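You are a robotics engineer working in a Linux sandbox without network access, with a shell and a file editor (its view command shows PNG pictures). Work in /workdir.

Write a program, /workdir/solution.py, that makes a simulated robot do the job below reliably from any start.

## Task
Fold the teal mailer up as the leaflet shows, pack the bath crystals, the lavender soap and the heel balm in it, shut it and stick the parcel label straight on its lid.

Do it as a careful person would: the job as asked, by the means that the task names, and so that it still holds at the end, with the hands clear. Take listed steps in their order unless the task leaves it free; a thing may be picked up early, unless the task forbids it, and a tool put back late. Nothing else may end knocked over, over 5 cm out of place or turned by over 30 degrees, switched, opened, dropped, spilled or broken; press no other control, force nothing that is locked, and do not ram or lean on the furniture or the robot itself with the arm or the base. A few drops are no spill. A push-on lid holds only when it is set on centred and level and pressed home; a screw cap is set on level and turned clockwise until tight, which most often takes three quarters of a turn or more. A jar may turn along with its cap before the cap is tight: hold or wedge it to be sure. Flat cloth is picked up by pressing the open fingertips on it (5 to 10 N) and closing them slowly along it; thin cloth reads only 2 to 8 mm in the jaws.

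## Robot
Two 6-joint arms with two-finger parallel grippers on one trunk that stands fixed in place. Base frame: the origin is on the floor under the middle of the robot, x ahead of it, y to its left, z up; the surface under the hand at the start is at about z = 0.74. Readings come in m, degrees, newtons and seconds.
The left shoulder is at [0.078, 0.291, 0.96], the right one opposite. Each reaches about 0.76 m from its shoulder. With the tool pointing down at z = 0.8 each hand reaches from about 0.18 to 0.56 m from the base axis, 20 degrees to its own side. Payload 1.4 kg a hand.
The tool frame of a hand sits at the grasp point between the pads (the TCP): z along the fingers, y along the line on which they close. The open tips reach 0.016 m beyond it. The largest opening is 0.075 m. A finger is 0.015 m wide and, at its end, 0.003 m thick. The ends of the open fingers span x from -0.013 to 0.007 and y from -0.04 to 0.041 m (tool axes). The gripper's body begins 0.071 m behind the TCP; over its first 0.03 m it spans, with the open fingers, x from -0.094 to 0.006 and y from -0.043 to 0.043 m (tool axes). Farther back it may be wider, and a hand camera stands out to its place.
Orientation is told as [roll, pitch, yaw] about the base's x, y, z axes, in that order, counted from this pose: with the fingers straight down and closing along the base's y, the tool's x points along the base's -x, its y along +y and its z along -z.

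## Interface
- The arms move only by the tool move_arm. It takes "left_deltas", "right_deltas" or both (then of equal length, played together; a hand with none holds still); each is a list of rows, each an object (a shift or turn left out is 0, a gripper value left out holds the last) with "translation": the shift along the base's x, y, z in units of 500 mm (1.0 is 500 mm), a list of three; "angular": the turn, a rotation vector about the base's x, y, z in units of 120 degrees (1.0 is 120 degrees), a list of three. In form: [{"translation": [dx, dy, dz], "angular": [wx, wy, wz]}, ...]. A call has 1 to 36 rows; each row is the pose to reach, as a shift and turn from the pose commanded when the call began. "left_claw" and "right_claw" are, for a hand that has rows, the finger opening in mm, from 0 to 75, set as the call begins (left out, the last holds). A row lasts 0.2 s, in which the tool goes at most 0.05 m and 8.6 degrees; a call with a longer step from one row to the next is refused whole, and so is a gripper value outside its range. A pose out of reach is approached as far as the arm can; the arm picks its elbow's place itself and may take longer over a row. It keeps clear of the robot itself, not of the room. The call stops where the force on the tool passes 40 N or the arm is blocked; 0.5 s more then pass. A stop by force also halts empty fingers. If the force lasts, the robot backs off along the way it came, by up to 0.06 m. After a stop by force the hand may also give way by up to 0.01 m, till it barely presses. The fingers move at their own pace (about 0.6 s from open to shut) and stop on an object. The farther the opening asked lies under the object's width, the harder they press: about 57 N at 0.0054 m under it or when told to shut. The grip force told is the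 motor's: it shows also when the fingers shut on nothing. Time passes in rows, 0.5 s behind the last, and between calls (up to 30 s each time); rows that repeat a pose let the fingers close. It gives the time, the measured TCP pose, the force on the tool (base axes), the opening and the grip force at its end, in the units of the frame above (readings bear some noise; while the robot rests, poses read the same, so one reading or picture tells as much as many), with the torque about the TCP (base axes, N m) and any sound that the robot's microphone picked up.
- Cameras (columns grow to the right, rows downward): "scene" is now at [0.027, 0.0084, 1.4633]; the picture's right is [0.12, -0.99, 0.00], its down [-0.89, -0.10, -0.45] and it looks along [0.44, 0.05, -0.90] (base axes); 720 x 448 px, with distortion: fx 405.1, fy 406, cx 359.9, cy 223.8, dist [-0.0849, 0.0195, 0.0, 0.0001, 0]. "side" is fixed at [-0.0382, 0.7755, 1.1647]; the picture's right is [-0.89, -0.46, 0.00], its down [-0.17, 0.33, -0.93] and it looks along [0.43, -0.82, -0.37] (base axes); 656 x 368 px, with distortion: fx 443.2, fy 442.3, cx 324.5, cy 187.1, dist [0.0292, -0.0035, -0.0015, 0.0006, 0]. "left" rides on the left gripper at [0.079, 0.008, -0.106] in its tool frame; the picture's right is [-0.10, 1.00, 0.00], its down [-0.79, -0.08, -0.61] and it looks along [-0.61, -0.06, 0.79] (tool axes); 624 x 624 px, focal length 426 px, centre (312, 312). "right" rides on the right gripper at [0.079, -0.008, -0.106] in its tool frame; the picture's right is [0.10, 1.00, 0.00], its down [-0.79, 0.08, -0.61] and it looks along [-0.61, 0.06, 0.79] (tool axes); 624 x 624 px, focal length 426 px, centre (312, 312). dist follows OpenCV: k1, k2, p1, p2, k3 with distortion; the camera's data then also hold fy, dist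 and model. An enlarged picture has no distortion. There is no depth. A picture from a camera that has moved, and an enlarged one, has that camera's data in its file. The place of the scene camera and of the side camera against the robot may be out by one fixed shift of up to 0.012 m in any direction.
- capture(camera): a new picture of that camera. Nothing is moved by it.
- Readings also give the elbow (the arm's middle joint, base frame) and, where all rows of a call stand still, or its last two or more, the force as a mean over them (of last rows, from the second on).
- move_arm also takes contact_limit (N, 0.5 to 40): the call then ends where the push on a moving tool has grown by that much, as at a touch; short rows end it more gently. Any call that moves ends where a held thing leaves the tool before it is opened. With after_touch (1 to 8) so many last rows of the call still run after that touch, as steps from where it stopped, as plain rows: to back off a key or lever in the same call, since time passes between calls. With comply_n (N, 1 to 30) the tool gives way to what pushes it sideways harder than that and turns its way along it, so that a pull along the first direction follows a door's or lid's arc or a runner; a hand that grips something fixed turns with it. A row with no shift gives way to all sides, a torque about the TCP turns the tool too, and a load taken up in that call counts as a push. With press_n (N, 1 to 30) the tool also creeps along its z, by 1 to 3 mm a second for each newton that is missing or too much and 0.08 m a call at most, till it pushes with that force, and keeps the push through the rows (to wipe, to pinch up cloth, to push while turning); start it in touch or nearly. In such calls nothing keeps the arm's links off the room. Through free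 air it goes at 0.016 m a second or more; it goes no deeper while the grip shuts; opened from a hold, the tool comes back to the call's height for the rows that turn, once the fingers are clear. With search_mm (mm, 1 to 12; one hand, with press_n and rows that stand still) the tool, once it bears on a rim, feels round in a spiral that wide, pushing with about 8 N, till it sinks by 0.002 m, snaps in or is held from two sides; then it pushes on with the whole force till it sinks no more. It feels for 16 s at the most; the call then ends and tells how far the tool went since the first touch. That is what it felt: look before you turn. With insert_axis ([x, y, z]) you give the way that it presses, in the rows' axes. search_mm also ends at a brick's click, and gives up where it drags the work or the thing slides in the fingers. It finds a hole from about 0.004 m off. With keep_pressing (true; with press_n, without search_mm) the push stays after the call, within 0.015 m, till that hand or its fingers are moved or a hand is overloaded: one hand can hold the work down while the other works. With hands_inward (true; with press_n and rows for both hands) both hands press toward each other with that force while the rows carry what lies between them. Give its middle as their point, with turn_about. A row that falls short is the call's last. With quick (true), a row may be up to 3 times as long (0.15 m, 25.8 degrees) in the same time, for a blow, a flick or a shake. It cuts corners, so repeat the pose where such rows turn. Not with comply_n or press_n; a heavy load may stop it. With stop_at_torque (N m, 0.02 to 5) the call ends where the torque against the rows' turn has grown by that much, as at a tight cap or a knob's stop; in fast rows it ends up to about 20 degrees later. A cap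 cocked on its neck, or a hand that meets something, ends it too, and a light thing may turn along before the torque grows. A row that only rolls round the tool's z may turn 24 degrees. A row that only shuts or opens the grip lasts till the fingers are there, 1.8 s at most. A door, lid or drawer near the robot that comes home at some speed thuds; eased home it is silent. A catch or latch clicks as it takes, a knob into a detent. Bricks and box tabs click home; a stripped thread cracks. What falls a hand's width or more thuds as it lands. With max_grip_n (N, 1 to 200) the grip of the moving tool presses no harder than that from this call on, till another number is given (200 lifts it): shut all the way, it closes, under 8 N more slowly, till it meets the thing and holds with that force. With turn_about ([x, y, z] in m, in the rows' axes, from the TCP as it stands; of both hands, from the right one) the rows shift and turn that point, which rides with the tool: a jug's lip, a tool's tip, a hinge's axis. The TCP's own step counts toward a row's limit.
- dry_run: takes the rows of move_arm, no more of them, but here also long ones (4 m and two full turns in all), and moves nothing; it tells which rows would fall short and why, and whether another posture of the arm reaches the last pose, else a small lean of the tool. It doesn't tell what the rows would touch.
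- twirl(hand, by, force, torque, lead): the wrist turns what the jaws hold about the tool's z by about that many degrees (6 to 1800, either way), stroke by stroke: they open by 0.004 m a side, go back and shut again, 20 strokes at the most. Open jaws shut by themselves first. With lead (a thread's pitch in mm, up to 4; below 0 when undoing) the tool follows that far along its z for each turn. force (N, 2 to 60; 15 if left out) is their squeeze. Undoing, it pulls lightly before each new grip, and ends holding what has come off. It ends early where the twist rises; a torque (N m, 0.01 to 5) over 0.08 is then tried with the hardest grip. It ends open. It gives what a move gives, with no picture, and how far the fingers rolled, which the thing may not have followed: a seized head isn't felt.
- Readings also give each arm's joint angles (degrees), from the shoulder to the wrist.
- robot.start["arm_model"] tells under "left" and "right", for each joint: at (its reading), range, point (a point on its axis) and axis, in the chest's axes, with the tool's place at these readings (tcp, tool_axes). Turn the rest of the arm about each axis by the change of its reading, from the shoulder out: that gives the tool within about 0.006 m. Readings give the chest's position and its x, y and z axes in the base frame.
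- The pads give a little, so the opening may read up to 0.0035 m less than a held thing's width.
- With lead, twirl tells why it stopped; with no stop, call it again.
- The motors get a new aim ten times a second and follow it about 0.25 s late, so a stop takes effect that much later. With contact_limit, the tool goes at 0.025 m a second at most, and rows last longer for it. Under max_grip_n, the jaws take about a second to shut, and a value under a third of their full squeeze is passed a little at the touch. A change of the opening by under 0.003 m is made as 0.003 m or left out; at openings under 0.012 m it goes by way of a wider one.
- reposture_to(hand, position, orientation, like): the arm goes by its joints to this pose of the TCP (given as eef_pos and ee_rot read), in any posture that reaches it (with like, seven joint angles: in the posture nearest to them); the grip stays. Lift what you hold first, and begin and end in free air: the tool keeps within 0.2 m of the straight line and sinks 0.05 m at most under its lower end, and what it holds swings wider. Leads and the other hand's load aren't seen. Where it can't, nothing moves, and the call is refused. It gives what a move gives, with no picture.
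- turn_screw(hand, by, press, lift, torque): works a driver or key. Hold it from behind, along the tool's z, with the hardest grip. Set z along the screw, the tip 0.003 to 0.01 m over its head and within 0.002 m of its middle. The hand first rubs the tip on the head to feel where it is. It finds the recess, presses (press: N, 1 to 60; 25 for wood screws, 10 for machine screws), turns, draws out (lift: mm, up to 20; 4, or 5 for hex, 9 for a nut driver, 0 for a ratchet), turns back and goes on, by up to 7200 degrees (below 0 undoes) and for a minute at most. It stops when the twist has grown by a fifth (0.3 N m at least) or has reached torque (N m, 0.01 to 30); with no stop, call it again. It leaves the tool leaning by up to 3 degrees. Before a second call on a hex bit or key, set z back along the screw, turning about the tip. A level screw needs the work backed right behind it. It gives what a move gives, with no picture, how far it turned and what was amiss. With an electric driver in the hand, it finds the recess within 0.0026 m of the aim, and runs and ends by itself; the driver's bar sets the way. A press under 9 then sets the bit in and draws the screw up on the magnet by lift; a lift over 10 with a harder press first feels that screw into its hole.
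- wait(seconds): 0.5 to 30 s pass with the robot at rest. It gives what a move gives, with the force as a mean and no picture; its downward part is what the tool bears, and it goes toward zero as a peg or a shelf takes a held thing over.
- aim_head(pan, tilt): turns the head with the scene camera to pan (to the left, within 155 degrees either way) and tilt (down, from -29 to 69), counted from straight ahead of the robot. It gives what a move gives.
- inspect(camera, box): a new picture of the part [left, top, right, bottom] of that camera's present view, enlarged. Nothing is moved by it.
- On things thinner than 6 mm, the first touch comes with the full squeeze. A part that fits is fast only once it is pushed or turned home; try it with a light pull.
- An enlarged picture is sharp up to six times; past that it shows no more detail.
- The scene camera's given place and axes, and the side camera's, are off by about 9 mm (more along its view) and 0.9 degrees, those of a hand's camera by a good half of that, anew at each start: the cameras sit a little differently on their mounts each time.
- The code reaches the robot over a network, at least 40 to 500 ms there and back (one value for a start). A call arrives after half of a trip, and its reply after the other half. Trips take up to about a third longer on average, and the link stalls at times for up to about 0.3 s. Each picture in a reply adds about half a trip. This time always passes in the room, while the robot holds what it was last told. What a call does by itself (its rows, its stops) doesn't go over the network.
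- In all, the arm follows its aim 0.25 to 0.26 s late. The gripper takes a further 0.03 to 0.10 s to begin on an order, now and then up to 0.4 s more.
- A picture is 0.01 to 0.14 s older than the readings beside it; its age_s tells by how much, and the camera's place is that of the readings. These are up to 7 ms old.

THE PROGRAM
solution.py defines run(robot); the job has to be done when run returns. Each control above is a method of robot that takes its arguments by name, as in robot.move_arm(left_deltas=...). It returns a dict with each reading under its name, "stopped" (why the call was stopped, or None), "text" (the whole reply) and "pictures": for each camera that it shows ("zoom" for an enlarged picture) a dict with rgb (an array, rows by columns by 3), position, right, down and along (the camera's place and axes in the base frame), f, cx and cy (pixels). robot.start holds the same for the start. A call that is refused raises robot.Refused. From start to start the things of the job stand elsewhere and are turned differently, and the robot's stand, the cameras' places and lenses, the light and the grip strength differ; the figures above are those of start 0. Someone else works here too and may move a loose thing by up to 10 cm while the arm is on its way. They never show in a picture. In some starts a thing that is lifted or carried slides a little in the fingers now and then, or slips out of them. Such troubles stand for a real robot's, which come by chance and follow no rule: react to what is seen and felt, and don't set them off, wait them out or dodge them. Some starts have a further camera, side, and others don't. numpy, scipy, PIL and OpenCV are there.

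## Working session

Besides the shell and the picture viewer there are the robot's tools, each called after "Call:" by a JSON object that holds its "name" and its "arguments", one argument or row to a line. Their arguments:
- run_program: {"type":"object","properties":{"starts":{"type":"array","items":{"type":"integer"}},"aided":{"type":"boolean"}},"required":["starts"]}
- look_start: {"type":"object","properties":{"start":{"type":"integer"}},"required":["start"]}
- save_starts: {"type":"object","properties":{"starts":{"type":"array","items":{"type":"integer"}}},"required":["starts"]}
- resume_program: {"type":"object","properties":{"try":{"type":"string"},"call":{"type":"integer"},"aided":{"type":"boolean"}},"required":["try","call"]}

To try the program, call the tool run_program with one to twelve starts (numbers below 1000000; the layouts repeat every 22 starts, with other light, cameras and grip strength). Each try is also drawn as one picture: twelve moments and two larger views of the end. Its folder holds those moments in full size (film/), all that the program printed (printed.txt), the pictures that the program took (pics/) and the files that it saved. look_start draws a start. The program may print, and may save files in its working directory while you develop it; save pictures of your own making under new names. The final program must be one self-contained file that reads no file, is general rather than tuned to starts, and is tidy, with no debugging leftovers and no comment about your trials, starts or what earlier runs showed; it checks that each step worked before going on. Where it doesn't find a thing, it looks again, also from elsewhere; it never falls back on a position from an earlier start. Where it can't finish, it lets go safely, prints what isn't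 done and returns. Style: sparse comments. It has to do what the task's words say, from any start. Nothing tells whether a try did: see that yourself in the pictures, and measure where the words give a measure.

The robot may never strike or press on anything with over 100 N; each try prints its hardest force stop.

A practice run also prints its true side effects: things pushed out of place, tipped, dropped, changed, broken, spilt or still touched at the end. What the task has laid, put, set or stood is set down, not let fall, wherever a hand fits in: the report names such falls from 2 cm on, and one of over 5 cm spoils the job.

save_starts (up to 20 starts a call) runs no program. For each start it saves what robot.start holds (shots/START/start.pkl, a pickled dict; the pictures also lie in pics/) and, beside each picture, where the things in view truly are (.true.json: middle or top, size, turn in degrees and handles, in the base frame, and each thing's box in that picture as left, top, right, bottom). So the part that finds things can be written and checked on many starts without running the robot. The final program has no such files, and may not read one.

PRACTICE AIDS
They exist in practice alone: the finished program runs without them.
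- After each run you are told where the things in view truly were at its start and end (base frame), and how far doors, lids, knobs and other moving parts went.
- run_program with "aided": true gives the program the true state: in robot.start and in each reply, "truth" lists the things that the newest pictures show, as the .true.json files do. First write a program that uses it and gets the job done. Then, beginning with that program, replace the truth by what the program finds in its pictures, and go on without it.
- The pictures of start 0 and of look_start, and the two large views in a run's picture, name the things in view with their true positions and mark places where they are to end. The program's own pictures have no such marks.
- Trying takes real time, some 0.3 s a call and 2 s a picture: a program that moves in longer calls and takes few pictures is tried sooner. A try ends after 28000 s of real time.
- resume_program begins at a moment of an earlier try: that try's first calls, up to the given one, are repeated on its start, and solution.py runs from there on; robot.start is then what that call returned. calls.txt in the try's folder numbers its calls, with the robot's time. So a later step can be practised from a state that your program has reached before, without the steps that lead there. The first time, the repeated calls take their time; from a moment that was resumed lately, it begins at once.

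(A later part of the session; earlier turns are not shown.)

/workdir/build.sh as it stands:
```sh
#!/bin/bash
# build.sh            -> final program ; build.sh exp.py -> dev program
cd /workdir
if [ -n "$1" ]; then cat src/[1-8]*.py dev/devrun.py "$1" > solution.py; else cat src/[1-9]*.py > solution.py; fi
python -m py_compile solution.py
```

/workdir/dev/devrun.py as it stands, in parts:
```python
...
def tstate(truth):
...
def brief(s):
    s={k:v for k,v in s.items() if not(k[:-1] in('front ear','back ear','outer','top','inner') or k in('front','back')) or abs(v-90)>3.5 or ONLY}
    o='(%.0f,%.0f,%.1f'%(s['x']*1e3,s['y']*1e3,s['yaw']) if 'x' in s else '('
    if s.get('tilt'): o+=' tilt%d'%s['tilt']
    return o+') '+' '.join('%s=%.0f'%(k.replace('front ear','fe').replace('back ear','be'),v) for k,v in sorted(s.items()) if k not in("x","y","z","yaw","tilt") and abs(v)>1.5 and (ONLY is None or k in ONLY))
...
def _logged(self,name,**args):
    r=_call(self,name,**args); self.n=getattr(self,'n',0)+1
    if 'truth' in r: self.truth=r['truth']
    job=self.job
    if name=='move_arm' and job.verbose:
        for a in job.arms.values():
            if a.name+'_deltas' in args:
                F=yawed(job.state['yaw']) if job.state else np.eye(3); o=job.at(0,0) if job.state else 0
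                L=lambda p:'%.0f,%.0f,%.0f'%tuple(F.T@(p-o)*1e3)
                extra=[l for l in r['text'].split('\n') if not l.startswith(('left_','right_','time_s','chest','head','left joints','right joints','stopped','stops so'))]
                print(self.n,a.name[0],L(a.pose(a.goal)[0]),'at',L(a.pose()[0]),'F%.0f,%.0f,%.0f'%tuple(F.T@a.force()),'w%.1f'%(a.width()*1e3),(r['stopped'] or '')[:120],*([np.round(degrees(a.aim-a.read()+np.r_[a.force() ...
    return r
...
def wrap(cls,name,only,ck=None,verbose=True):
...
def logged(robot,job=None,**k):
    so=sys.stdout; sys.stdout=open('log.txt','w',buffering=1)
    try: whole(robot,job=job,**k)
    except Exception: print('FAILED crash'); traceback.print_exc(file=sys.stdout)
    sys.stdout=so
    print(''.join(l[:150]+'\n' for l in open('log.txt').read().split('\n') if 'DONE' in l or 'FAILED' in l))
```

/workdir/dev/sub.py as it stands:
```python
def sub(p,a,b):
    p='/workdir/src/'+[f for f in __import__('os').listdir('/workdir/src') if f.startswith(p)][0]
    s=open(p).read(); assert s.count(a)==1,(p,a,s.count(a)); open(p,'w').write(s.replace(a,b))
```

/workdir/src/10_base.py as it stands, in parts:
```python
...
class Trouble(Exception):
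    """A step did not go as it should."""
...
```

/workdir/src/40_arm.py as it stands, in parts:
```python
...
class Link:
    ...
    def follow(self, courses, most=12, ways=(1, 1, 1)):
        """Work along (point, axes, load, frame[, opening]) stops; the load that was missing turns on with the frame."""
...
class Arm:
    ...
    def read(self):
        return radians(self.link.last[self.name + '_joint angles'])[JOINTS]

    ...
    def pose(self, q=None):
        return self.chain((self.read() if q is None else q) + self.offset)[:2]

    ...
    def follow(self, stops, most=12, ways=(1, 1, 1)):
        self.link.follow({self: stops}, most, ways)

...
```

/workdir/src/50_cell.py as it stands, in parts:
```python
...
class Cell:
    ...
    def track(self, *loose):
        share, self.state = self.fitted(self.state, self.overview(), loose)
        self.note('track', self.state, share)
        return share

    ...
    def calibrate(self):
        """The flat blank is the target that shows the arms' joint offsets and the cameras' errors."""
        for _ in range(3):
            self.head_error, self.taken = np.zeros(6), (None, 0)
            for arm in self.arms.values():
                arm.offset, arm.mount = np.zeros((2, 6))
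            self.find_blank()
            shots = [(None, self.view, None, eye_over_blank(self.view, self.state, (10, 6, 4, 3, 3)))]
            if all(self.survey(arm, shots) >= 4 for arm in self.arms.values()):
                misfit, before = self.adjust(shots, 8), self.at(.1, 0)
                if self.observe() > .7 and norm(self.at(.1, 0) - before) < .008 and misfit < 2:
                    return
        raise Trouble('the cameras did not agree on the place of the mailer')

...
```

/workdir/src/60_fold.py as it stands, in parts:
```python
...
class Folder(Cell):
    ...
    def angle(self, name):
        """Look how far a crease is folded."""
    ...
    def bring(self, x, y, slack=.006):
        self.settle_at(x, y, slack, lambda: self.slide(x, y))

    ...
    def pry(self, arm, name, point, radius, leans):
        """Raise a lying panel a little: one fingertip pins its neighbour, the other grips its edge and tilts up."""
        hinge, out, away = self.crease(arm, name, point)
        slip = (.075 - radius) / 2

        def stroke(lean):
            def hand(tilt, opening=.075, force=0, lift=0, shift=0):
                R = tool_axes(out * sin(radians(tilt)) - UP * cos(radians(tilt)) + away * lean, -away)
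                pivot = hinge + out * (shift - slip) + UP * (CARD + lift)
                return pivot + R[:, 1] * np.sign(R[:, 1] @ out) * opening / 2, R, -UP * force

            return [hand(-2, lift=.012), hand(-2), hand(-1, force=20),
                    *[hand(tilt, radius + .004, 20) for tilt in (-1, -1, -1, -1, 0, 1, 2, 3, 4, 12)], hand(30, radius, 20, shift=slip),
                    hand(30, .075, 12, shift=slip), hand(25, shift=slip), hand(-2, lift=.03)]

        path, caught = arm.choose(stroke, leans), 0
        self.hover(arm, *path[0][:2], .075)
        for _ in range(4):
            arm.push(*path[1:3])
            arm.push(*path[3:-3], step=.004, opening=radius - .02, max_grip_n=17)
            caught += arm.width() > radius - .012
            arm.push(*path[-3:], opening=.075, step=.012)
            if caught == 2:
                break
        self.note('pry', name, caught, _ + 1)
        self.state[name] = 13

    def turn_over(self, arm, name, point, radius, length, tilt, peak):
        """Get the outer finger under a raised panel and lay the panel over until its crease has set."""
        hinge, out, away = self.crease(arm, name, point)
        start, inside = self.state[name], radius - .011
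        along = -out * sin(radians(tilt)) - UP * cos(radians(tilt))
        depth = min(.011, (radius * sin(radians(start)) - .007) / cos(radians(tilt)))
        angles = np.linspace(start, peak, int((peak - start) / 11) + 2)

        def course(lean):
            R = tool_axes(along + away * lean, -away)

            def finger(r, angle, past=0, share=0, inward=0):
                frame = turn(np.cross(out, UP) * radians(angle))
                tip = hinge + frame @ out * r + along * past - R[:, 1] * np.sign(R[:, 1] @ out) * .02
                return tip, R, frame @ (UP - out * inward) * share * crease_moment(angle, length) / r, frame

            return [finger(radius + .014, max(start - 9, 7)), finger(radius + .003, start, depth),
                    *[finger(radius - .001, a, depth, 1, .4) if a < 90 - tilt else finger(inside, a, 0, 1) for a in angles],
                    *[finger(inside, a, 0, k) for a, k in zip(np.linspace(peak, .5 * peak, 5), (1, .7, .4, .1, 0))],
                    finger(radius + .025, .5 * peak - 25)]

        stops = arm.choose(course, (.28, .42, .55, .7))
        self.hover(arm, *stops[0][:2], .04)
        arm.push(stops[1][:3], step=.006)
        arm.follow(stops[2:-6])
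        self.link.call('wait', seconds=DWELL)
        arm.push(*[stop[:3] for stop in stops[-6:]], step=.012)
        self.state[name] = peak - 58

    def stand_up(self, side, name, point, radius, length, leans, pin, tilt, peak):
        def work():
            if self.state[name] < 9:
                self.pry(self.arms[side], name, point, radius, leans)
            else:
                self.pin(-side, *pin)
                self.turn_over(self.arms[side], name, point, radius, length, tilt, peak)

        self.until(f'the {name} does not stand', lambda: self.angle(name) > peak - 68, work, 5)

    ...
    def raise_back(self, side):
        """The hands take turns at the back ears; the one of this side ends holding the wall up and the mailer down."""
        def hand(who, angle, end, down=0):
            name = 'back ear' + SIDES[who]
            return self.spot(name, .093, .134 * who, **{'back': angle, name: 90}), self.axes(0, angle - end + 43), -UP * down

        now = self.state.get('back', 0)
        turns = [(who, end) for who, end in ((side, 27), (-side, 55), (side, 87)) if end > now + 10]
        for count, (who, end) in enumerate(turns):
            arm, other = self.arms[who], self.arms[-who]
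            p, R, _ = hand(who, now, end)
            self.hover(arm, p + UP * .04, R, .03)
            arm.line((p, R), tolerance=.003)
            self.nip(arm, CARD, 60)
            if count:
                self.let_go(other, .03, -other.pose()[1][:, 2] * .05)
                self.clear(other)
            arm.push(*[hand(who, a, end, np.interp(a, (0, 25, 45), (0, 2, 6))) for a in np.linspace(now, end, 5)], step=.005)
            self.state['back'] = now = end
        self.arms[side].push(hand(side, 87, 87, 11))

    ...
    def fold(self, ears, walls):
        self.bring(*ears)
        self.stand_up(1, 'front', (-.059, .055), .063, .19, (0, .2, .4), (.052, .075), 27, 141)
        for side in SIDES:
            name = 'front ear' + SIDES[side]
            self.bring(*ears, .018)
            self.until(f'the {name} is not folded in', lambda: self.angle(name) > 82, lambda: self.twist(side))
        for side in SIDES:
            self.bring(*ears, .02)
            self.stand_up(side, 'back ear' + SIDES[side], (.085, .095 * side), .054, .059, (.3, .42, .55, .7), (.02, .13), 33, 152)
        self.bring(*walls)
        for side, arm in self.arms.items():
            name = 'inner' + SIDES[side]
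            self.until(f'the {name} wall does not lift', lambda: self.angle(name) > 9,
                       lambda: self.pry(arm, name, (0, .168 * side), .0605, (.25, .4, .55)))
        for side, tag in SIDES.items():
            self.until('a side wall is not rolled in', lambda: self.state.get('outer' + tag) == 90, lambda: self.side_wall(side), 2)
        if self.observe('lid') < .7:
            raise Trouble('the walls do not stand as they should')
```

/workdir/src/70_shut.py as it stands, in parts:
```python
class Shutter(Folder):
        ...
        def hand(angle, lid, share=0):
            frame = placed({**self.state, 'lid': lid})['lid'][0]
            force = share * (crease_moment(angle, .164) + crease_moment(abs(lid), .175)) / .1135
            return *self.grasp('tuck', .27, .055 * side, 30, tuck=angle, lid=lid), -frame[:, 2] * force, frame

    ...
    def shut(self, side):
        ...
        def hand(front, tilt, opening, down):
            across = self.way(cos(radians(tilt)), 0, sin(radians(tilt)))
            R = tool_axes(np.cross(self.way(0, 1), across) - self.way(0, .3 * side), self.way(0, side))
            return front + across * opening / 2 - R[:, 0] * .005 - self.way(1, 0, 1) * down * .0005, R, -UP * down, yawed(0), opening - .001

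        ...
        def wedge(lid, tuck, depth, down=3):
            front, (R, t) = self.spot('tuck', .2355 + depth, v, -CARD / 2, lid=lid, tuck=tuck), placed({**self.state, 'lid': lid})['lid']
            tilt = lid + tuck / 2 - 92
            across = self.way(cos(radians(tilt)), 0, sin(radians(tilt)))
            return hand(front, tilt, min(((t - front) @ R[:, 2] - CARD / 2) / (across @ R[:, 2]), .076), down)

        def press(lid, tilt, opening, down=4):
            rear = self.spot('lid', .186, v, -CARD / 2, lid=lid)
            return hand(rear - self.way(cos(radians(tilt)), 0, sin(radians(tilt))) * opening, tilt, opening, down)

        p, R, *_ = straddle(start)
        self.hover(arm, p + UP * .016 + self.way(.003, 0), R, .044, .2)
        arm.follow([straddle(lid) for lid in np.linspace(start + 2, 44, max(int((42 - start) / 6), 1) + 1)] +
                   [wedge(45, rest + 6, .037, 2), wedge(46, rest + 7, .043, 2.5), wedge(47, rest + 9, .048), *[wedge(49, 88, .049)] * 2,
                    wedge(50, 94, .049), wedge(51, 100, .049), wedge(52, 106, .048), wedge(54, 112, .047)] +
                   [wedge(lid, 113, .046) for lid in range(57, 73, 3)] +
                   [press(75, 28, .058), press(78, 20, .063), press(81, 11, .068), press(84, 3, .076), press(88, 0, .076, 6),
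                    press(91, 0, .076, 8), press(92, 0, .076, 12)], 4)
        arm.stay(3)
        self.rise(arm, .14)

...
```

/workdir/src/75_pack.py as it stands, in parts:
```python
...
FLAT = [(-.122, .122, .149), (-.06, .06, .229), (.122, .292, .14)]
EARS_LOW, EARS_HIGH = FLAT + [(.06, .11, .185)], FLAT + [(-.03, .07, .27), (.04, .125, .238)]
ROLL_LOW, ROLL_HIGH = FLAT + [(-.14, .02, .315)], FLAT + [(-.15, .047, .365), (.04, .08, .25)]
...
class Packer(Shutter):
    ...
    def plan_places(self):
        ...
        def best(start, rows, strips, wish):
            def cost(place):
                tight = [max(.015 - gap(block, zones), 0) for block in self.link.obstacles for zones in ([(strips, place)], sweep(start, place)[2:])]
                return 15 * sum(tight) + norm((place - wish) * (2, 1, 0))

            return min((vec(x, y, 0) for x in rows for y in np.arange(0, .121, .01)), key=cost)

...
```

```bash
cd /workdir; cat > dev/t.py <<'EOF'
exec(open('/workdir/dev/sub.py').read())
sub('60','''    def stand_up(self, side, name, point, radius, length, leans, pin, tilt, peak):
        def work():
            if self.state[name] < 9:''','''    def stand_up(self, place, side, name, point, radius, length, leans, pin, tilt, peak):
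        slacks = iter((.018, .018, .008, .008, .008))

        def work():
            self.bring(*place, next(slacks))
            if self.state[name] < 9:''')
sub('60',"lambda: self.angle(name) > peak - 68, work, 5)","lambda: self.angle(name) > peak - 66, work, 5)")
sub('60',"self.stand_up(1, 'front', (-.059, .055), .063, .19, (0, .2, .4), (.052, .075), 27, 141)","self.stand_up(ears, 1, 'front', (-.059, .055), .063, .19, (0, .2, .4), (.052, .075), 27, 147)")
sub('60','''            self.bring(*ears, .02)
            self.stand_up(side, 'back ear\'''','''            self.stand_up(ears, side, 'back ear\'''')
sub('60',"(.28, .42, .55, .7))","(.28, .42, .55, .7, .8))")
sub('60',"(-side, 55), (side, 87))","(-side, 57), (side, 91))")
sub('60',"hand(side, 87, 87, 11)","hand(side, 91, 91, 11)")
sub('60',"""        for _ in range(3):
            self.track()""","""        for _ in range(4):
            self.track()""")
sub('75',"(.04, .125, .238)]","(.04, .135, .25)]")
sub('75',"np.arange(0, .121, .01)","np.arange(0, .151, .01)")
sub('70','''                   [wedge(lid, 113, .046) for lid in range(57, 73, 3)] +
                   [press(75, 28, .058), press(78, 20, .063), press(81, 11, .068), press(84, 3, .076), press(88, 0, .076, 6),
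                    press(91, 0, .076, 8), press(92, 0, .076, 12)], 4)
''','''                   [wedge(lid, 113, .046) for lid in range(57, 73, 3)], 4)
        if norm(arm.pose()[0] - arm.pose(arm.goal)[0]) > .012:
            raise Trouble('the lid did not follow')
        arm.follow([press(75, 28, .058), press(78, 20, .063), press(81, 11, .068), press(84, 3, .076), press(88, 0, .076, 6),
                    press(91, 0, .076, 8), press(92, 0, .076, 11)], 3)
''')
s=open('dev/devrun.py').read()
s=s.replace("""    if name=='move_arm' and job.verbose:
""","""    if 'truth' in r and not job.verbose:
        T=tstate(r['truth']); W=self.__dict__.setdefault('watch',{})
        if 'front' in T and abs(T['front']-W.get('front',0))>2 and 'back earL' in job.state:
            W['front']=T['front']; print(self.n,'WATCH front %.0f'%T['front'],*[f.name for f in traceback.extract_stack()[-9:-1] if f.name[0]!='<'])
    if name=='move_arm' and job.verbose:
""")
open('dev/devrun.py','w').write(s)
EOF
python dev/t.py; cat > dev/e.py <<'EOF'
def run(robot):
    wrap(Shutter,'shut',['lid','tuck'],'tilt')
    wrap(Folder,'side_wall',['front','back','outerL','topL','innerL','outerR','topR','innerR','front earL','front earR','back earL','back earR'],'wall')
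    logged(robot)
EOF
./build.sh dev/e.py; python dev/plan.py | cut -c1-150 | grep -v "(0.[34].,0.02) (0.[34].,0.02)"
```

```text
5 e0.242 (0.39,0.02) (0.37,0.04) (0.39,0.00) t1.0 room15 sw130,127,124,122,119,117 l:l30>(0.46,0.40) h:l30>(0.34,-0.47) | skew0
6 e0.266 (0.41,0.05) (0.40,0.05) (0.39,0.00) t0.8 room23 sw67,80,97,110,114,88 h:l30>(0.42,-0.39) | l:DRAG(-0.08,0.00) skew0
8 e0.222 (0.39,0.14) (0.38,0.14) (0.39,0.00) t0.9 room16 sw0,0,15,30,48,66 l:l30>(0.52,0.40) b:l30>(0.47,0.49) | skew0
12 e0.246 (0.39,0.12) (0.37,0.14) (0.39,0.00) t0.9 room19 sw29,51,73,86,81,78 l:l15>(0.42,0.52) h:l30>(0.42,-0.39) | skew0
13 e0.218 (0.39,0.03) (0.38,0.03) (0.39,0.00) t0.9 room21 sw22,33,46,58,71,86 l:l30>(0.44,0.41) | skew0
14 e0.218 (0.38,0.07) (0.37,0.07) (0.39,0.00) t0.9 room17 sw54,62,71,79,87,93 | skew0
18 e0.254 (0.39,0.15) (0.38,0.15) (0.39,0.00) t0.7 room9 sw19,32,46,59,60,60 h:l30>(0.42,-0.39) l:l30>(0.52,0.43) | b:l42>(0.41,0.38) skew0
```

Call:
{"name": "run_program", "arguments": {
  "starts": [4,9,10,12,13,14,15,16,17,18,20,21],
  "aided": true
}}

```text
start 4: the program ran to its end; ended at 1678 s after 821 calls; force stops 0; side effects: none; picture: runs/096_start4/film.png
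truly, at the start (base frame, m): teal mailer middle [0.464, 0.093, 0.741], turned -56.0 degrees; bath crystals middle [0.656, 0.384, 0.748], turned 33.0 degrees; teal mailer inside top [0.468, 0.095, 0.743], turned -56.0 degrees; lavender soap middle [0.532, 0.432, 0.748], turned -21.0 degrees; heel balm middle [0.447, -0.185, 0.748], turned -79.0 degrees; parcel label middle [0.682, -0.272, 0.815], turned -62.0 degrees; teal mailer left inner wall middle [0.352, 0.257, 0.741], turned to 0.0 degrees (shut 90.0, open 0.0); teal mailer left wall top middle [0.371, 0.229, 0.741], turned to 0.0 degrees (shut 90.0, open 0.0); teal mailer left outer wall middle [0.391, 0.2, 0.741], turned to -0.0 degrees (shut 90.0, open 0.0); teal mailer left back ear middle [0.469, 0.243, 0.741], turned to 0.0 degrees (shut 90.0, open 0.0); teal mailer left front ear middle [0.322, 0.142, 0.741], turned to -0.0 degrees (shut 90.0, open 0.0); teal mailer left lid wing middle [0.55, 0.286, 0.741], turned to 0.0 degrees (shut 90.0, open 0.0)
truly, at the end (base frame, m): teal mailer middle [0.398, 0.0, 0.741], turned -90.0 degrees; bath crystals middle [0.403, 0.035, 0.751], turned -1.0 degrees; teal mailer inside top [0.402, 0.0, 0.743], turned -90.0 degrees; lavender soap middle [0.4, -0.035, 0.751], turned -1.0 degrees; parcel label middle [0.4, -0.016, 0.804], turned -90.0 degrees; teal mailer right wall top middle [0.398, -0.095, 0.805], turned to 89.1 degrees (shut 90.0, open 0.0); teal mailer left wall top middle [0.399, 0.095, 0.805], turned to 87.1 degrees (shut 90.0, open 0.0); teal mailer right front ear middle [0.365, -0.095, 0.772], turned to 89.5 degrees (shut 90.0, open 0.0); teal mailer right outer wall middle [0.398, -0.098, 0.773], turned to 89.6 degrees (shut 90.0, open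 0.0); teal mailer left front ear middle [0.366, 0.095, 0.772], turned to 89.5 degrees (shut 90.0, open 0.0); teal mailer right inner wall middle [0.398, -0.091, 0.774], turned to 90.2 degrees (shut 90.0, open 0.0); teal mailer right lid wing middle [0.399, -0.087, 0.779], turned to 89.1 degrees (shut 90.0, open 0.0); teal mailer left outer wall middle [0.399, 0.099, 0.773], turned to 89.6 degrees (shut 90.0, open 0.0); teal mailer left inner wall middle [0.399, 0.092, 0.774], turned to 92.2 degrees (shut 90.0, open 0.0); teal mailer right back ear middle [0.43, -0.095, 0.771], turned to 89.5 degrees (shut 90.0, open 0.0); teal mailer left lid wing middle [0.4, 0.086, 0.779], turned to 92.1 degrees (shut 90.0, open 0.0)
truly, parts that move: teal mailer left inner wall turns from 90 (shut) to 0 (open) degrees: 0 at the start, 0 to 112.3 on the way, 92.2 at the end; teal mailer left wall top turns from 90 (shut) to 0 (open) degrees: 0 at the start, -0.4 to 89.9 on the way, 87.1 at the end; teal mailer left outer wall turns from 90 (shut) to 0 (open) degrees: -0 at the start, -0.1 to 90.5 on the way, 89.6 at the end; teal mailer left back ear turns from 90 (shut) to 0 (open) degrees: 0 at the start, 0 to 160 on the way, 89.5 at the end; teal mailer left front ear turns from 90 (shut) to 0 (open) degrees: -0 at the start, -21.9 to 151.9 on the way, 89.5 at the end; teal mailer left lid wing turns from 90 (shut) to 0 (open) degrees: 0 at the start, 0 to 154.1 on the way, 92.1 at the end; teal mailer back wall turns from 90 (shut) to 0 (open) degrees: -0 at the start, -0 to 91.2 on the way, 90.8 at the end; teal mailer front wall turns from 90 (shut) to 0 (open) degrees: 0 at the start, 0 to 144.2 on the way, 89.4 at the end
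DONE 821 t=1677 real 1950

start 9: the program ran to its end; ended at 1350 s after 603 calls; force stops 1, the hardest at 47 N; side effects: none; picture: runs/096_start9/film.png
truly, at the start (base frame, m): teal mailer middle [0.392, 0.098, 0.741], turned -94.0 degrees; bath crystals middle [0.552, 0.483, 0.748], turned 148.0 degrees; teal mailer inside top [0.396, 0.098, 0.743], turned -94.0 degrees; lavender soap middle [0.58, 0.33, 0.748], turned 148.0 degrees; heel balm middle [0.462, -0.228, 0.748], turned -18.0 degrees; parcel label middle [0.587, -0.288, 0.815], turned -50.0 degrees; teal mailer left inner wall middle [0.404, 0.297, 0.741], turned to 0.0 degrees (shut 90.0, open 0.0); teal mailer left front ear middle [0.31, 0.224, 0.741], turned to -0.0 degrees (shut 90.0, open 0.0); teal mailer left wall top middle [0.402, 0.262, 0.741], turned to 0.0 degrees (shut 90.0, open 0.0); teal mailer right inner wall middle [0.379, -0.101, 0.741], turned to 0.0 degrees (shut 90.0, open 0.0); teal mailer left outer wall middle [0.4, 0.228, 0.741], turned to -0.0 degrees (shut 90.0, open 0.0); label feeder middle [0.612, -0.267, 0.777], turned -50.0 degrees; teal mailer right wall top middle [0.382, -0.067, 0.741], turned to 0.0 degrees (shut 90.0, open 0.0)
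truly, at the end (base frame, m): teal mailer middle [0.386, -0.014, 0.741], turned -92.0 degrees; bath crystals middle [0.385, 0.021, 0.751], turned 177.0 degrees; teal mailer inside top [0.39, -0.014, 0.743], turned -92.0 degrees; lavender soap middle [0.383, -0.046, 0.751], turned 177.0 degrees; heel balm middle [0.389, 0.015, 0.767], turned -2.0 degrees; parcel label middle [0.587, -0.288, 0.815], turned -50.0 degrees; teal mailer right lid wing middle [0.44, -0.126, 0.863], turned to 0.2 degrees (shut 90.0, open 0.0); teal mailer left lid wing middle [0.449, 0.094, 0.863], turned to 0.6 degrees (shut 90.0, open 0.0); teal mailer right wall top middle [0.381, -0.109, 0.805], turned to 89.7 degrees (shut 90.0, open 0.0); teal mailer left wall top middle [0.39, 0.082, 0.805], turned to 87.4 degrees (shut 90.0, open 0.0); teal mailer right front ear middle [0.348, -0.107, 0.772], turned to 89.5 degrees (shut 90.0, open 0.0); teal mailer left front ear middle [0.357, 0.083, 0.772], turned to 89.5 degrees (shut 90.0, open 0.0); teal mailer right outer wall middle [0.381, -0.112, 0.773], turned to 89.6 degrees (shut 90.0, open 0.0); teal mailer left outer wall middle [0.39, 0.085, 0.773], turned to 89.6 degrees (shut 90.0, open 0.0); teal mailer right inner wall middle [0.382, -0.105, 0.774], turned to 89.6 degrees (shut 90.0, open 0.0); teal mailer left inner wall middle [0.389, 0.078, 0.774], turned to 91.9 degrees (shut 90.0, open 0.0)
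truly, parts that move: teal mailer left inner wall turns from 90 (shut) to 0 (open) degrees: 0 at the start, 0 to 112.4 on the way, 91.9 at the end; teal mailer left front ear turns from 90 (shut) to 0 (open) degrees: -0 at the start, -25.4 to 152.6 on the way, 89.5 at the end; teal mailer left wall top turns from 90 (shut) to 0 (open) degrees: 0 at the start, 0 to 90.5 on the way, 87.4 at the end; teal mailer right inner wall turns from 90 (shut) to 0 (open) degrees: 0 at the start, 0 to 106.8 on the way, 89.6 at the end; teal mailer left outer wall turns from 90 (shut) to 0 (open) degrees: -0 at the start, -0.1 to 90.5 on the way, 89.6 at the end; teal mailer right wall top turns from 90 (shut) to 0 (open) degrees: 0 at the start, -0.1 to 98.9 on the way, 89.7 at the end; teal mailer left back ear turns from 90 (shut) to 0 (open) degrees: 0 at the start, 0 to 159.1 on the way, 89.5 at the end; teal mailer front wall turns from 90 (shut) to 0 (open) degrees: 0 at the start, 0 to 145.5 on the way, 89.4 at the end
FAILED 603 Trouble('the wingL is not folded') (386,-14,-2.0)

start 10: the program ran to its end; ended at 1465 s after 697 calls; force stops 1, the hardest at 44 N; side effects: none; picture: runs/096_start10/film.png
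truly, at the start (base frame, m): teal mailer middle [0.444, 0.053, 0.741], turned -88.0 degrees; bath crystals middle [0.582, 0.31, 0.748], turned 137.0 degrees; teal mailer inside top [0.448, 0.053, 0.743], turned -88.0 degrees; lavender soap middle [0.416, 0.357, 0.748], turned 74.0 degrees; heel balm middle [0.434, -0.247, 0.748], turned -126.0 degrees; parcel label middle [0.551, -0.366, 0.815], turned -120.0 degrees; teal mailer left front ear middle [0.351, 0.171, 0.741], turned to -0.0 degrees (shut 90.0, open 0.0); teal mailer left outer wall middle [0.439, 0.183, 0.741], turned to -0.0 degrees (shut 90.0, open 0.0); teal mailer left wall top middle [0.438, 0.217, 0.741], turned to 0.0 degrees (shut 90.0, open 0.0); teal mailer left inner wall middle [0.437, 0.252, 0.741], turned to 0.0 degrees (shut 90.0, open 0.0); teal mailer front wall middle [0.354, 0.049, 0.741], turned to 0.0 degrees (shut 90.0, open 0.0); teal mailer left back ear middle [0.529, 0.177, 0.741], turned to 0.0 degrees (shut 90.0, open 0.0); teal mailer back wall middle [0.535, 0.056, 0.741], turned to -0.0 degrees (shut 90.0, open 0.0); teal mailer right front ear middle [0.359, -0.072, 0.741], turned to -0.0 degrees (shut 90.0, open 0.0); teal mailer right outer wall middle [0.448, -0.077, 0.741], turned to -0.0 degrees (shut 90.0, open 0.0); teal mailer left lid wing middle [0.62, 0.169, 0.741], turned to 0.0 degrees (shut 90.0, open 0.0)
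truly, at the end (base frame, m): teal mailer middle [0.393, 0.007, 0.741], turned -89.0 degrees; bath crystals middle [0.391, 0.039, 0.751], turned -179.0 degrees; teal mailer inside top [0.397, 0.007, 0.743], turned -89.0 degrees; lavender soap middle [0.393, -0.028, 0.751], turned 0.0 degrees; heel balm middle [0.387, 0.037, 0.767], turned -178.0 degrees; parcel label middle [0.551, -0.366, 0.815], turned -120.0 degrees; label feeder middle [0.58, -0.382, 0.777], turned -120.0 degrees; teal mailer right lid wing middle [0.461, -0.103, 0.862], turned to 0.8 degrees (shut 90.0, open 0.0); teal mailer left lid wing middle [0.455, 0.118, 0.862], turned to 5.7 degrees (shut 90.0, open 0.0); teal mailer right wall top middle [0.394, -0.088, 0.805], turned to 89.8 degrees (shut 90.0, open 0.0); teal mailer left wall top middle [0.391, 0.102, 0.805], turned to 86.0 degrees (shut 90.0, open 0.0); teal mailer right front ear middle [0.361, -0.089, 0.772], turned to 89.5 degrees (shut 90.0, open 0.0); teal mailer left front ear middle [0.358, 0.101, 0.772], turned to 89.5 degrees (shut 90.0, open 0.0); teal mailer right outer wall middle [0.394, -0.092, 0.773], turned to 89.6 degrees (shut 90.0, open 0.0); teal mailer left outer wall middle [0.391, 0.105, 0.773], turned to 89.6 degrees (shut 90.0, open 0.0); teal mailer right inner wall middle [0.394, -0.085, 0.774], turned to 89.6 degrees (shut 90.0, open 0.0)
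truly, parts that move: teal mailer left front ear turns from 90 (shut) to 0 (open) degrees: -0 at the start, -19.9 to 151.5 on the way, 89.5 at the end; teal mailer left outer wall turns from 90 (shut) to 0 (open) degrees: -0 at the start, -0.1 to 90.5 on the way, 89.6 at the end; teal mailer left wall top turns from 90 (shut) to 0 (open) degrees: 0 at the start, 0 to 88.7 on the way, 86 at the end; teal mailer left inner wall turns from 90 (shut) to 0 (open) degrees: 0 at the start, 0 to 123.9 on the way, 93.3 at the end; teal mailer front wall turns from 90 (shut) to 0 (open) degrees: 0 at the start, 0 to 143.5 on the way, 89.4 at the end; teal mailer left back ear turns from 90 (shut) to 0 (open) degrees: 0 at the start, 0 to 162 on the way, 89.5 at the end; teal mailer back wall turns from 90 (shut) to 0 (open) degrees: -0 at the start, -0 to 91.7 on the way, 89.8 at the end; teal mailer right front ear turns from 90 (shut) to 0 (open) degrees: -0 at the start, -19.9 to 151.2 on the way, 89.5 at the end
FAILED 697 Trouble('the wingL is not folded') (393,7,1.0) lid=-7 topL=86 wingL=6

start 12: the program ran to its end; ended at 1888 s after 869 calls; force stops 0; side effects: none; picture: runs/096_start12/film.png
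truly, at the start (base frame, m): teal mailer middle [0.425, 0.105, 0.741], turned -120.0 degrees; bath crystals middle [0.507, 0.407, 0.748], turned -57.0 degrees; teal mailer inside top [0.428, 0.103, 0.743], turned -120.0 degrees; lavender soap middle [0.335, 0.398, 0.748], turned -18.0 degrees; heel balm middle [0.342, -0.211, 0.748], turned -136.0 degrees; parcel label middle [0.487, -0.25, 0.815], turned -57.0 degrees; teal mailer right inner wall middle [0.325, -0.068, 0.741], turned to 0.0 degrees (shut 90.0, open 0.0); teal mailer right wall top middle [0.342, -0.038, 0.741], turned to 0.0 degrees (shut 90.0, open 0.0); teal mailer right outer wall middle [0.36, -0.008, 0.741], turned to -0.0 degrees (shut 90.0, open 0.0); teal mailer right back ear middle [0.441, -0.045, 0.741], turned to 0.0 degrees (shut 90.0, open 0.0); teal mailer right front ear middle [0.287, 0.044, 0.741], turned to -0.0 degrees (shut 90.0, open 0.0); teal mailer front wall middle [0.346, 0.15, 0.741], turned to 0.0 degrees (shut 90.0, open 0.0); teal mailer left front ear middle [0.408, 0.254, 0.741], turned to -0.0 degrees (shut 90.0, open 0.0); teal mailer left outer wall middle [0.489, 0.217, 0.741], turned to -0.0 degrees (shut 90.0, open 0.0); teal mailer right lid wing middle [0.525, -0.081, 0.741], turned to 0.0 degrees (shut 90.0, open 0.0); label feeder middle [0.515, -0.232, 0.777], turned -57.0 degrees
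truly, at the end (base frame, m): teal mailer middle [0.384, 0.004, 0.741], turned -93.0 degrees; bath crystals middle [0.387, 0.036, 0.751], turned -3.0 degrees; teal mailer inside top [0.388, 0.004, 0.743], turned -93.0 degrees; lavender soap middle [0.383, -0.031, 0.751], turned -3.0 degrees; heel balm middle [0.391, 0.031, 0.767], turned 178.0 degrees; parcel label middle [0.387, -0.014, 0.805], turned -93.0 degrees; label feeder middle [0.515, -0.232, 0.777], turned -57.0 degrees; teal mailer right wall top middle [0.379, -0.091, 0.805], turned to 89.5 degrees (shut 90.0, open 0.0); teal mailer left wall top middle [0.389, 0.099, 0.805], turned to 86.9 degrees (shut 90.0, open 0.0); teal mailer left front ear middle [0.356, 0.101, 0.772], turned to 89.5 degrees (shut 90.0, open 0.0); teal mailer right front ear middle [0.346, -0.089, 0.772], turned to 89.5 degrees (shut 90.0, open 0.0); teal mailer right outer wall middle [0.379, -0.094, 0.773], turned to 89.6 degrees (shut 90.0, open 0.0); teal mailer left outer wall middle [0.389, 0.102, 0.773], turned to 89.6 degrees (shut 90.0, open 0.0); teal mailer right inner wall middle [0.379, -0.087, 0.774], turned to 89.9 degrees (shut 90.0, open 0.0); teal mailer right lid wing middle [0.381, -0.082, 0.779], turned to 92.4 degrees (shut 90.0, open 0.0); teal mailer left inner wall middle [0.389, 0.095, 0.774], turned to 92.5 degrees (shut 90.0, open 0.0)
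truly, parts that move: teal mailer right inner wall turns from 90 (shut) to 0 (open) degrees: 0 at the start, 0 to 108.7 on the way, 89.9 at the end; teal mailer right wall top turns from 90 (shut) to 0 (open) degrees: 0 at the start, -0.4 to 99 on the way, 89.5 at the end; teal mailer right outer wall turns from 90 (shut) to 0 (open) degrees: -0 at the start, -0.1 to 90.4 on the way, 89.6 at the end; teal mailer right back ear turns from 90 (shut) to 0 (open) degrees: 0 at the start, 0 to 160.1 on the way, 89.5 at the end; teal mailer right front ear turns from 90 (shut) to 0 (open) degrees: -0 at the start, -29.2 to 151.9 on the way, 89.5 at the end; teal mailer front wall turns from 90 (shut) to 0 (open) degrees: 0 at the start, 0 to 147.3 on the way, 89.4 at the end; teal mailer left front ear turns from 90 (shut) to 0 (open) degrees: -0 at the start, -29.2 to 151.7 on the way, 89.5 at the end; teal mailer left outer wall turns from 90 (shut) to 0 (open) degrees: -0 at the start, -0.1 to 90.5 on the way, 89.6 at the end
DONE 869 t=1886 real 2133

start 13: the program ran to its end; ended at 1728 s after 829 calls; force stops 0; side effects: none; picture: runs/096_start13/film.png
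truly, at the start (base frame, m): teal mailer middle [0.404, -0.062, 0.741], turned -84.0 degrees; bath crystals middle [0.575, 0.251, 0.748], turned -56.0 degrees; teal mailer inside top [0.408, -0.061, 0.743], turned -84.0 degrees; lavender soap middle [0.444, 0.21, 0.748], turned -40.0 degrees; heel balm middle [0.333, -0.357, 0.748], turned -93.0 degrees; parcel label middle [0.56, -0.291, 0.815], turned -108.0 degrees; teal mailer right front ear middle [0.329, -0.192, 0.741], turned to -0.0 degrees (shut 90.0, open 0.0); teal mailer right wall top middle [0.422, -0.226, 0.741], turned to 0.0 degrees (shut 90.0, open 0.0); teal mailer right outer wall middle [0.419, -0.191, 0.741], turned to -0.0 degrees (shut 90.0, open 0.0); teal mailer right inner wall middle [0.426, -0.26, 0.741], turned to 0.0 degrees (shut 90.0, open 0.0); teal mailer front wall middle [0.314, -0.072, 0.741], turned to 0.0 degrees (shut 90.0, open 0.0); teal mailer right back ear middle [0.506, -0.172, 0.741], turned to 0.0 degrees (shut 90.0, open 0.0); teal mailer back wall middle [0.494, -0.052, 0.741], turned to -0.0 degrees (shut 90.0, open 0.0); label feeder middle [0.592, -0.301, 0.777], turned -108.0 degrees; teal mailer left front ear middle [0.302, 0.049, 0.741], turned to -0.0 degrees (shut 90.0, open 0.0); teal mailer right lid wing middle [0.595, -0.151, 0.741], turned to 0.0 degrees (shut 90.0, open 0.0)
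truly, at the end (base frame, m): teal mailer middle [0.405, -0.006, 0.741], turned -92.0 degrees; bath crystals middle [0.409, 0.024, 0.751], turned -3.0 degrees; teal mailer inside top [0.409, -0.006, 0.743], turned -92.0 degrees; lavender soap middle [0.403, -0.043, 0.751], turned -3.0 degrees; heel balm middle [0.407, 0.02, 0.767], turned -1.0 degrees; parcel label middle [0.408, -0.025, 0.804], turned -92.0 degrees; teal mailer right wall top middle [0.402, -0.101, 0.805], turned to 89.3 degrees (shut 90.0, open 0.0); teal mailer left wall top middle [0.409, 0.089, 0.805], turned to 88.5 degrees (shut 90.0, open 0.0); label feeder middle [0.592, -0.301, 0.777], turned -108.0 degrees; teal mailer left front ear middle [0.376, 0.09, 0.772], turned to 89.5 degrees (shut 90.0, open 0.0); teal mailer right front ear middle [0.369, -0.1, 0.772], turned to 89.5 degrees (shut 90.0, open 0.0); teal mailer right outer wall middle [0.402, -0.105, 0.773], turned to 89.6 degrees (shut 90.0, open 0.0); teal mailer left outer wall middle [0.409, 0.092, 0.773], turned to 89.6 degrees (shut 90.0, open 0.0); teal mailer right inner wall middle [0.402, -0.097, 0.774], turned to 90.1 degrees (shut 90.0, open 0.0); teal mailer left inner wall middle [0.409, 0.085, 0.774], turned to 90.8 degrees (shut 90.0, open 0.0); teal mailer right lid wing middle [0.403, -0.093, 0.779], turned to 90.3 degrees (shut 90.0, open 0.0)
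truly, parts that move: teal mailer right front ear turns from 90 (shut) to 0 (open) degrees: -0 at the start, -27.8 to 151.9 on the way, 89.5 at the end; teal mailer right wall top turns from 90 (shut) to 0 (open) degrees: 0 at the start, -0.4 to 99.2 on the way, 89.3 at the end; teal mailer right outer wall turns from 90 (shut) to 0 (open) degrees: -0 at the start, -0.1 to 90.4 on the way, 89.6 at the end; teal mailer right inner wall turns from 90 (shut) to 0 (open) degrees: 0 at the start, 0 to 106.4 on the way, 90.1 at the end; teal mailer front wall turns from 90 (shut) to 0 (open) degrees: 0 at the start, 0 to 146.3 on the way, 89.4 at the end; teal mailer right back ear turns from 90 (shut) to 0 (open) degrees: 0 at the start, 0 to 164.3 on the way, 89.5 at the end; teal mailer back wall turns from 90 (shut) to 0 (open) degrees: -0 at the start, -0 to 91.2 on the way, 90.8 at the end; teal mailer left front ear turns from 90 (shut) to 0 (open) degrees: -0 at the start, -27.8 to 151 on the way, 89.5 at the end
DONE 829 t=1726 real 2048

start 14: the program ran to its end; ended at 1415 s after 610 calls; force stops 0; side effects: none; picture: runs/096_start14/film.png
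truly, at the start (base frame, m): teal mailer middle [0.41, 0.072, 0.741], turned -103.0 degrees; bath crystals middle [0.462, 0.385, 0.748], turned -147.0 degrees; teal mailer inside top [0.414, 0.071, 0.743], turned -103.0 degrees; lavender soap middle [0.606, 0.334, 0.748], turned -55.0 degrees; heel balm middle [0.338, -0.334, 0.748], turned -79.0 degrees; parcel label middle [0.565, -0.228, 0.815], turned -118.0 degrees; teal mailer right front ear middle [0.296, -0.026, 0.741], turned to -0.0 degrees (shut 90.0, open 0.0); teal mailer front wall middle [0.322, 0.092, 0.741], turned to 0.0 degrees (shut 90.0, open 0.0); teal mailer right wall top middle [0.372, -0.089, 0.741], turned to 0.0 degrees (shut 90.0, open 0.0); teal mailer right inner wall middle [0.365, -0.122, 0.741], turned to 0.0 degrees (shut 90.0, open 0.0); teal mailer left front ear middle [0.351, 0.21, 0.741], turned to -0.0 degrees (shut 90.0, open 0.0); teal mailer right outer wall middle [0.38, -0.055, 0.741], turned to -0.0 degrees (shut 90.0, open 0.0); teal mailer left outer wall middle [0.439, 0.198, 0.741], turned to -0.0 degrees (shut 90.0, open 0.0); teal mailer left wall top middle [0.447, 0.232, 0.741], turned to 0.0 degrees (shut 90.0, open 0.0); teal mailer left inner wall middle [0.455, 0.266, 0.741], turned to 0.0 degrees (shut 90.0, open 0.0); teal mailer right back ear middle [0.469, -0.067, 0.741], turned to 0.0 degrees (shut 90.0, open 0.0)
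truly, at the end (base frame, m): teal mailer middle [0.379, -0.014, 0.741], turned -93.0 degrees; bath crystals middle [0.381, 0.022, 0.751], turned 177.0 degrees; teal mailer inside top [0.383, -0.014, 0.743], turned -93.0 degrees; lavender soap middle [0.376, -0.043, 0.751], turned -3.0 degrees; heel balm middle [0.388, 0.017, 0.767], turned -1.0 degrees; parcel label middle [0.565, -0.228, 0.815], turned -118.0 degrees; teal mailer right lid wing middle [0.433, -0.127, 0.863], turned to 0.8 degrees (shut 90.0, open 0.0); teal mailer left lid wing middle [0.443, 0.093, 0.863], turned to 0.5 degrees (shut 90.0, open 0.0); teal mailer right wall top middle [0.374, -0.109, 0.805], turned to 89.6 degrees (shut 90.0, open 0.0); teal mailer left wall top middle [0.383, 0.081, 0.805], turned to 87.7 degrees (shut 90.0, open 0.0); teal mailer right front ear middle [0.341, -0.108, 0.772], turned to 89.5 degrees (shut 90.0, open 0.0); teal mailer right outer wall middle [0.374, -0.112, 0.773], turned to 89.6 degrees (shut 90.0, open 0.0); teal mailer left front ear middle [0.35, 0.083, 0.772], turned to 89.5 degrees (shut 90.0, open 0.0); teal mailer left outer wall middle [0.383, 0.084, 0.773], turned to 89.6 degrees (shut 90.0, open 0.0); teal mailer right inner wall middle [0.374, -0.105, 0.774], turned to 89.8 degrees (shut 90.0, open 0.0); teal mailer left inner wall middle [0.383, 0.077, 0.774], turned to 91.7 degrees (shut 90.0, open 0.0)
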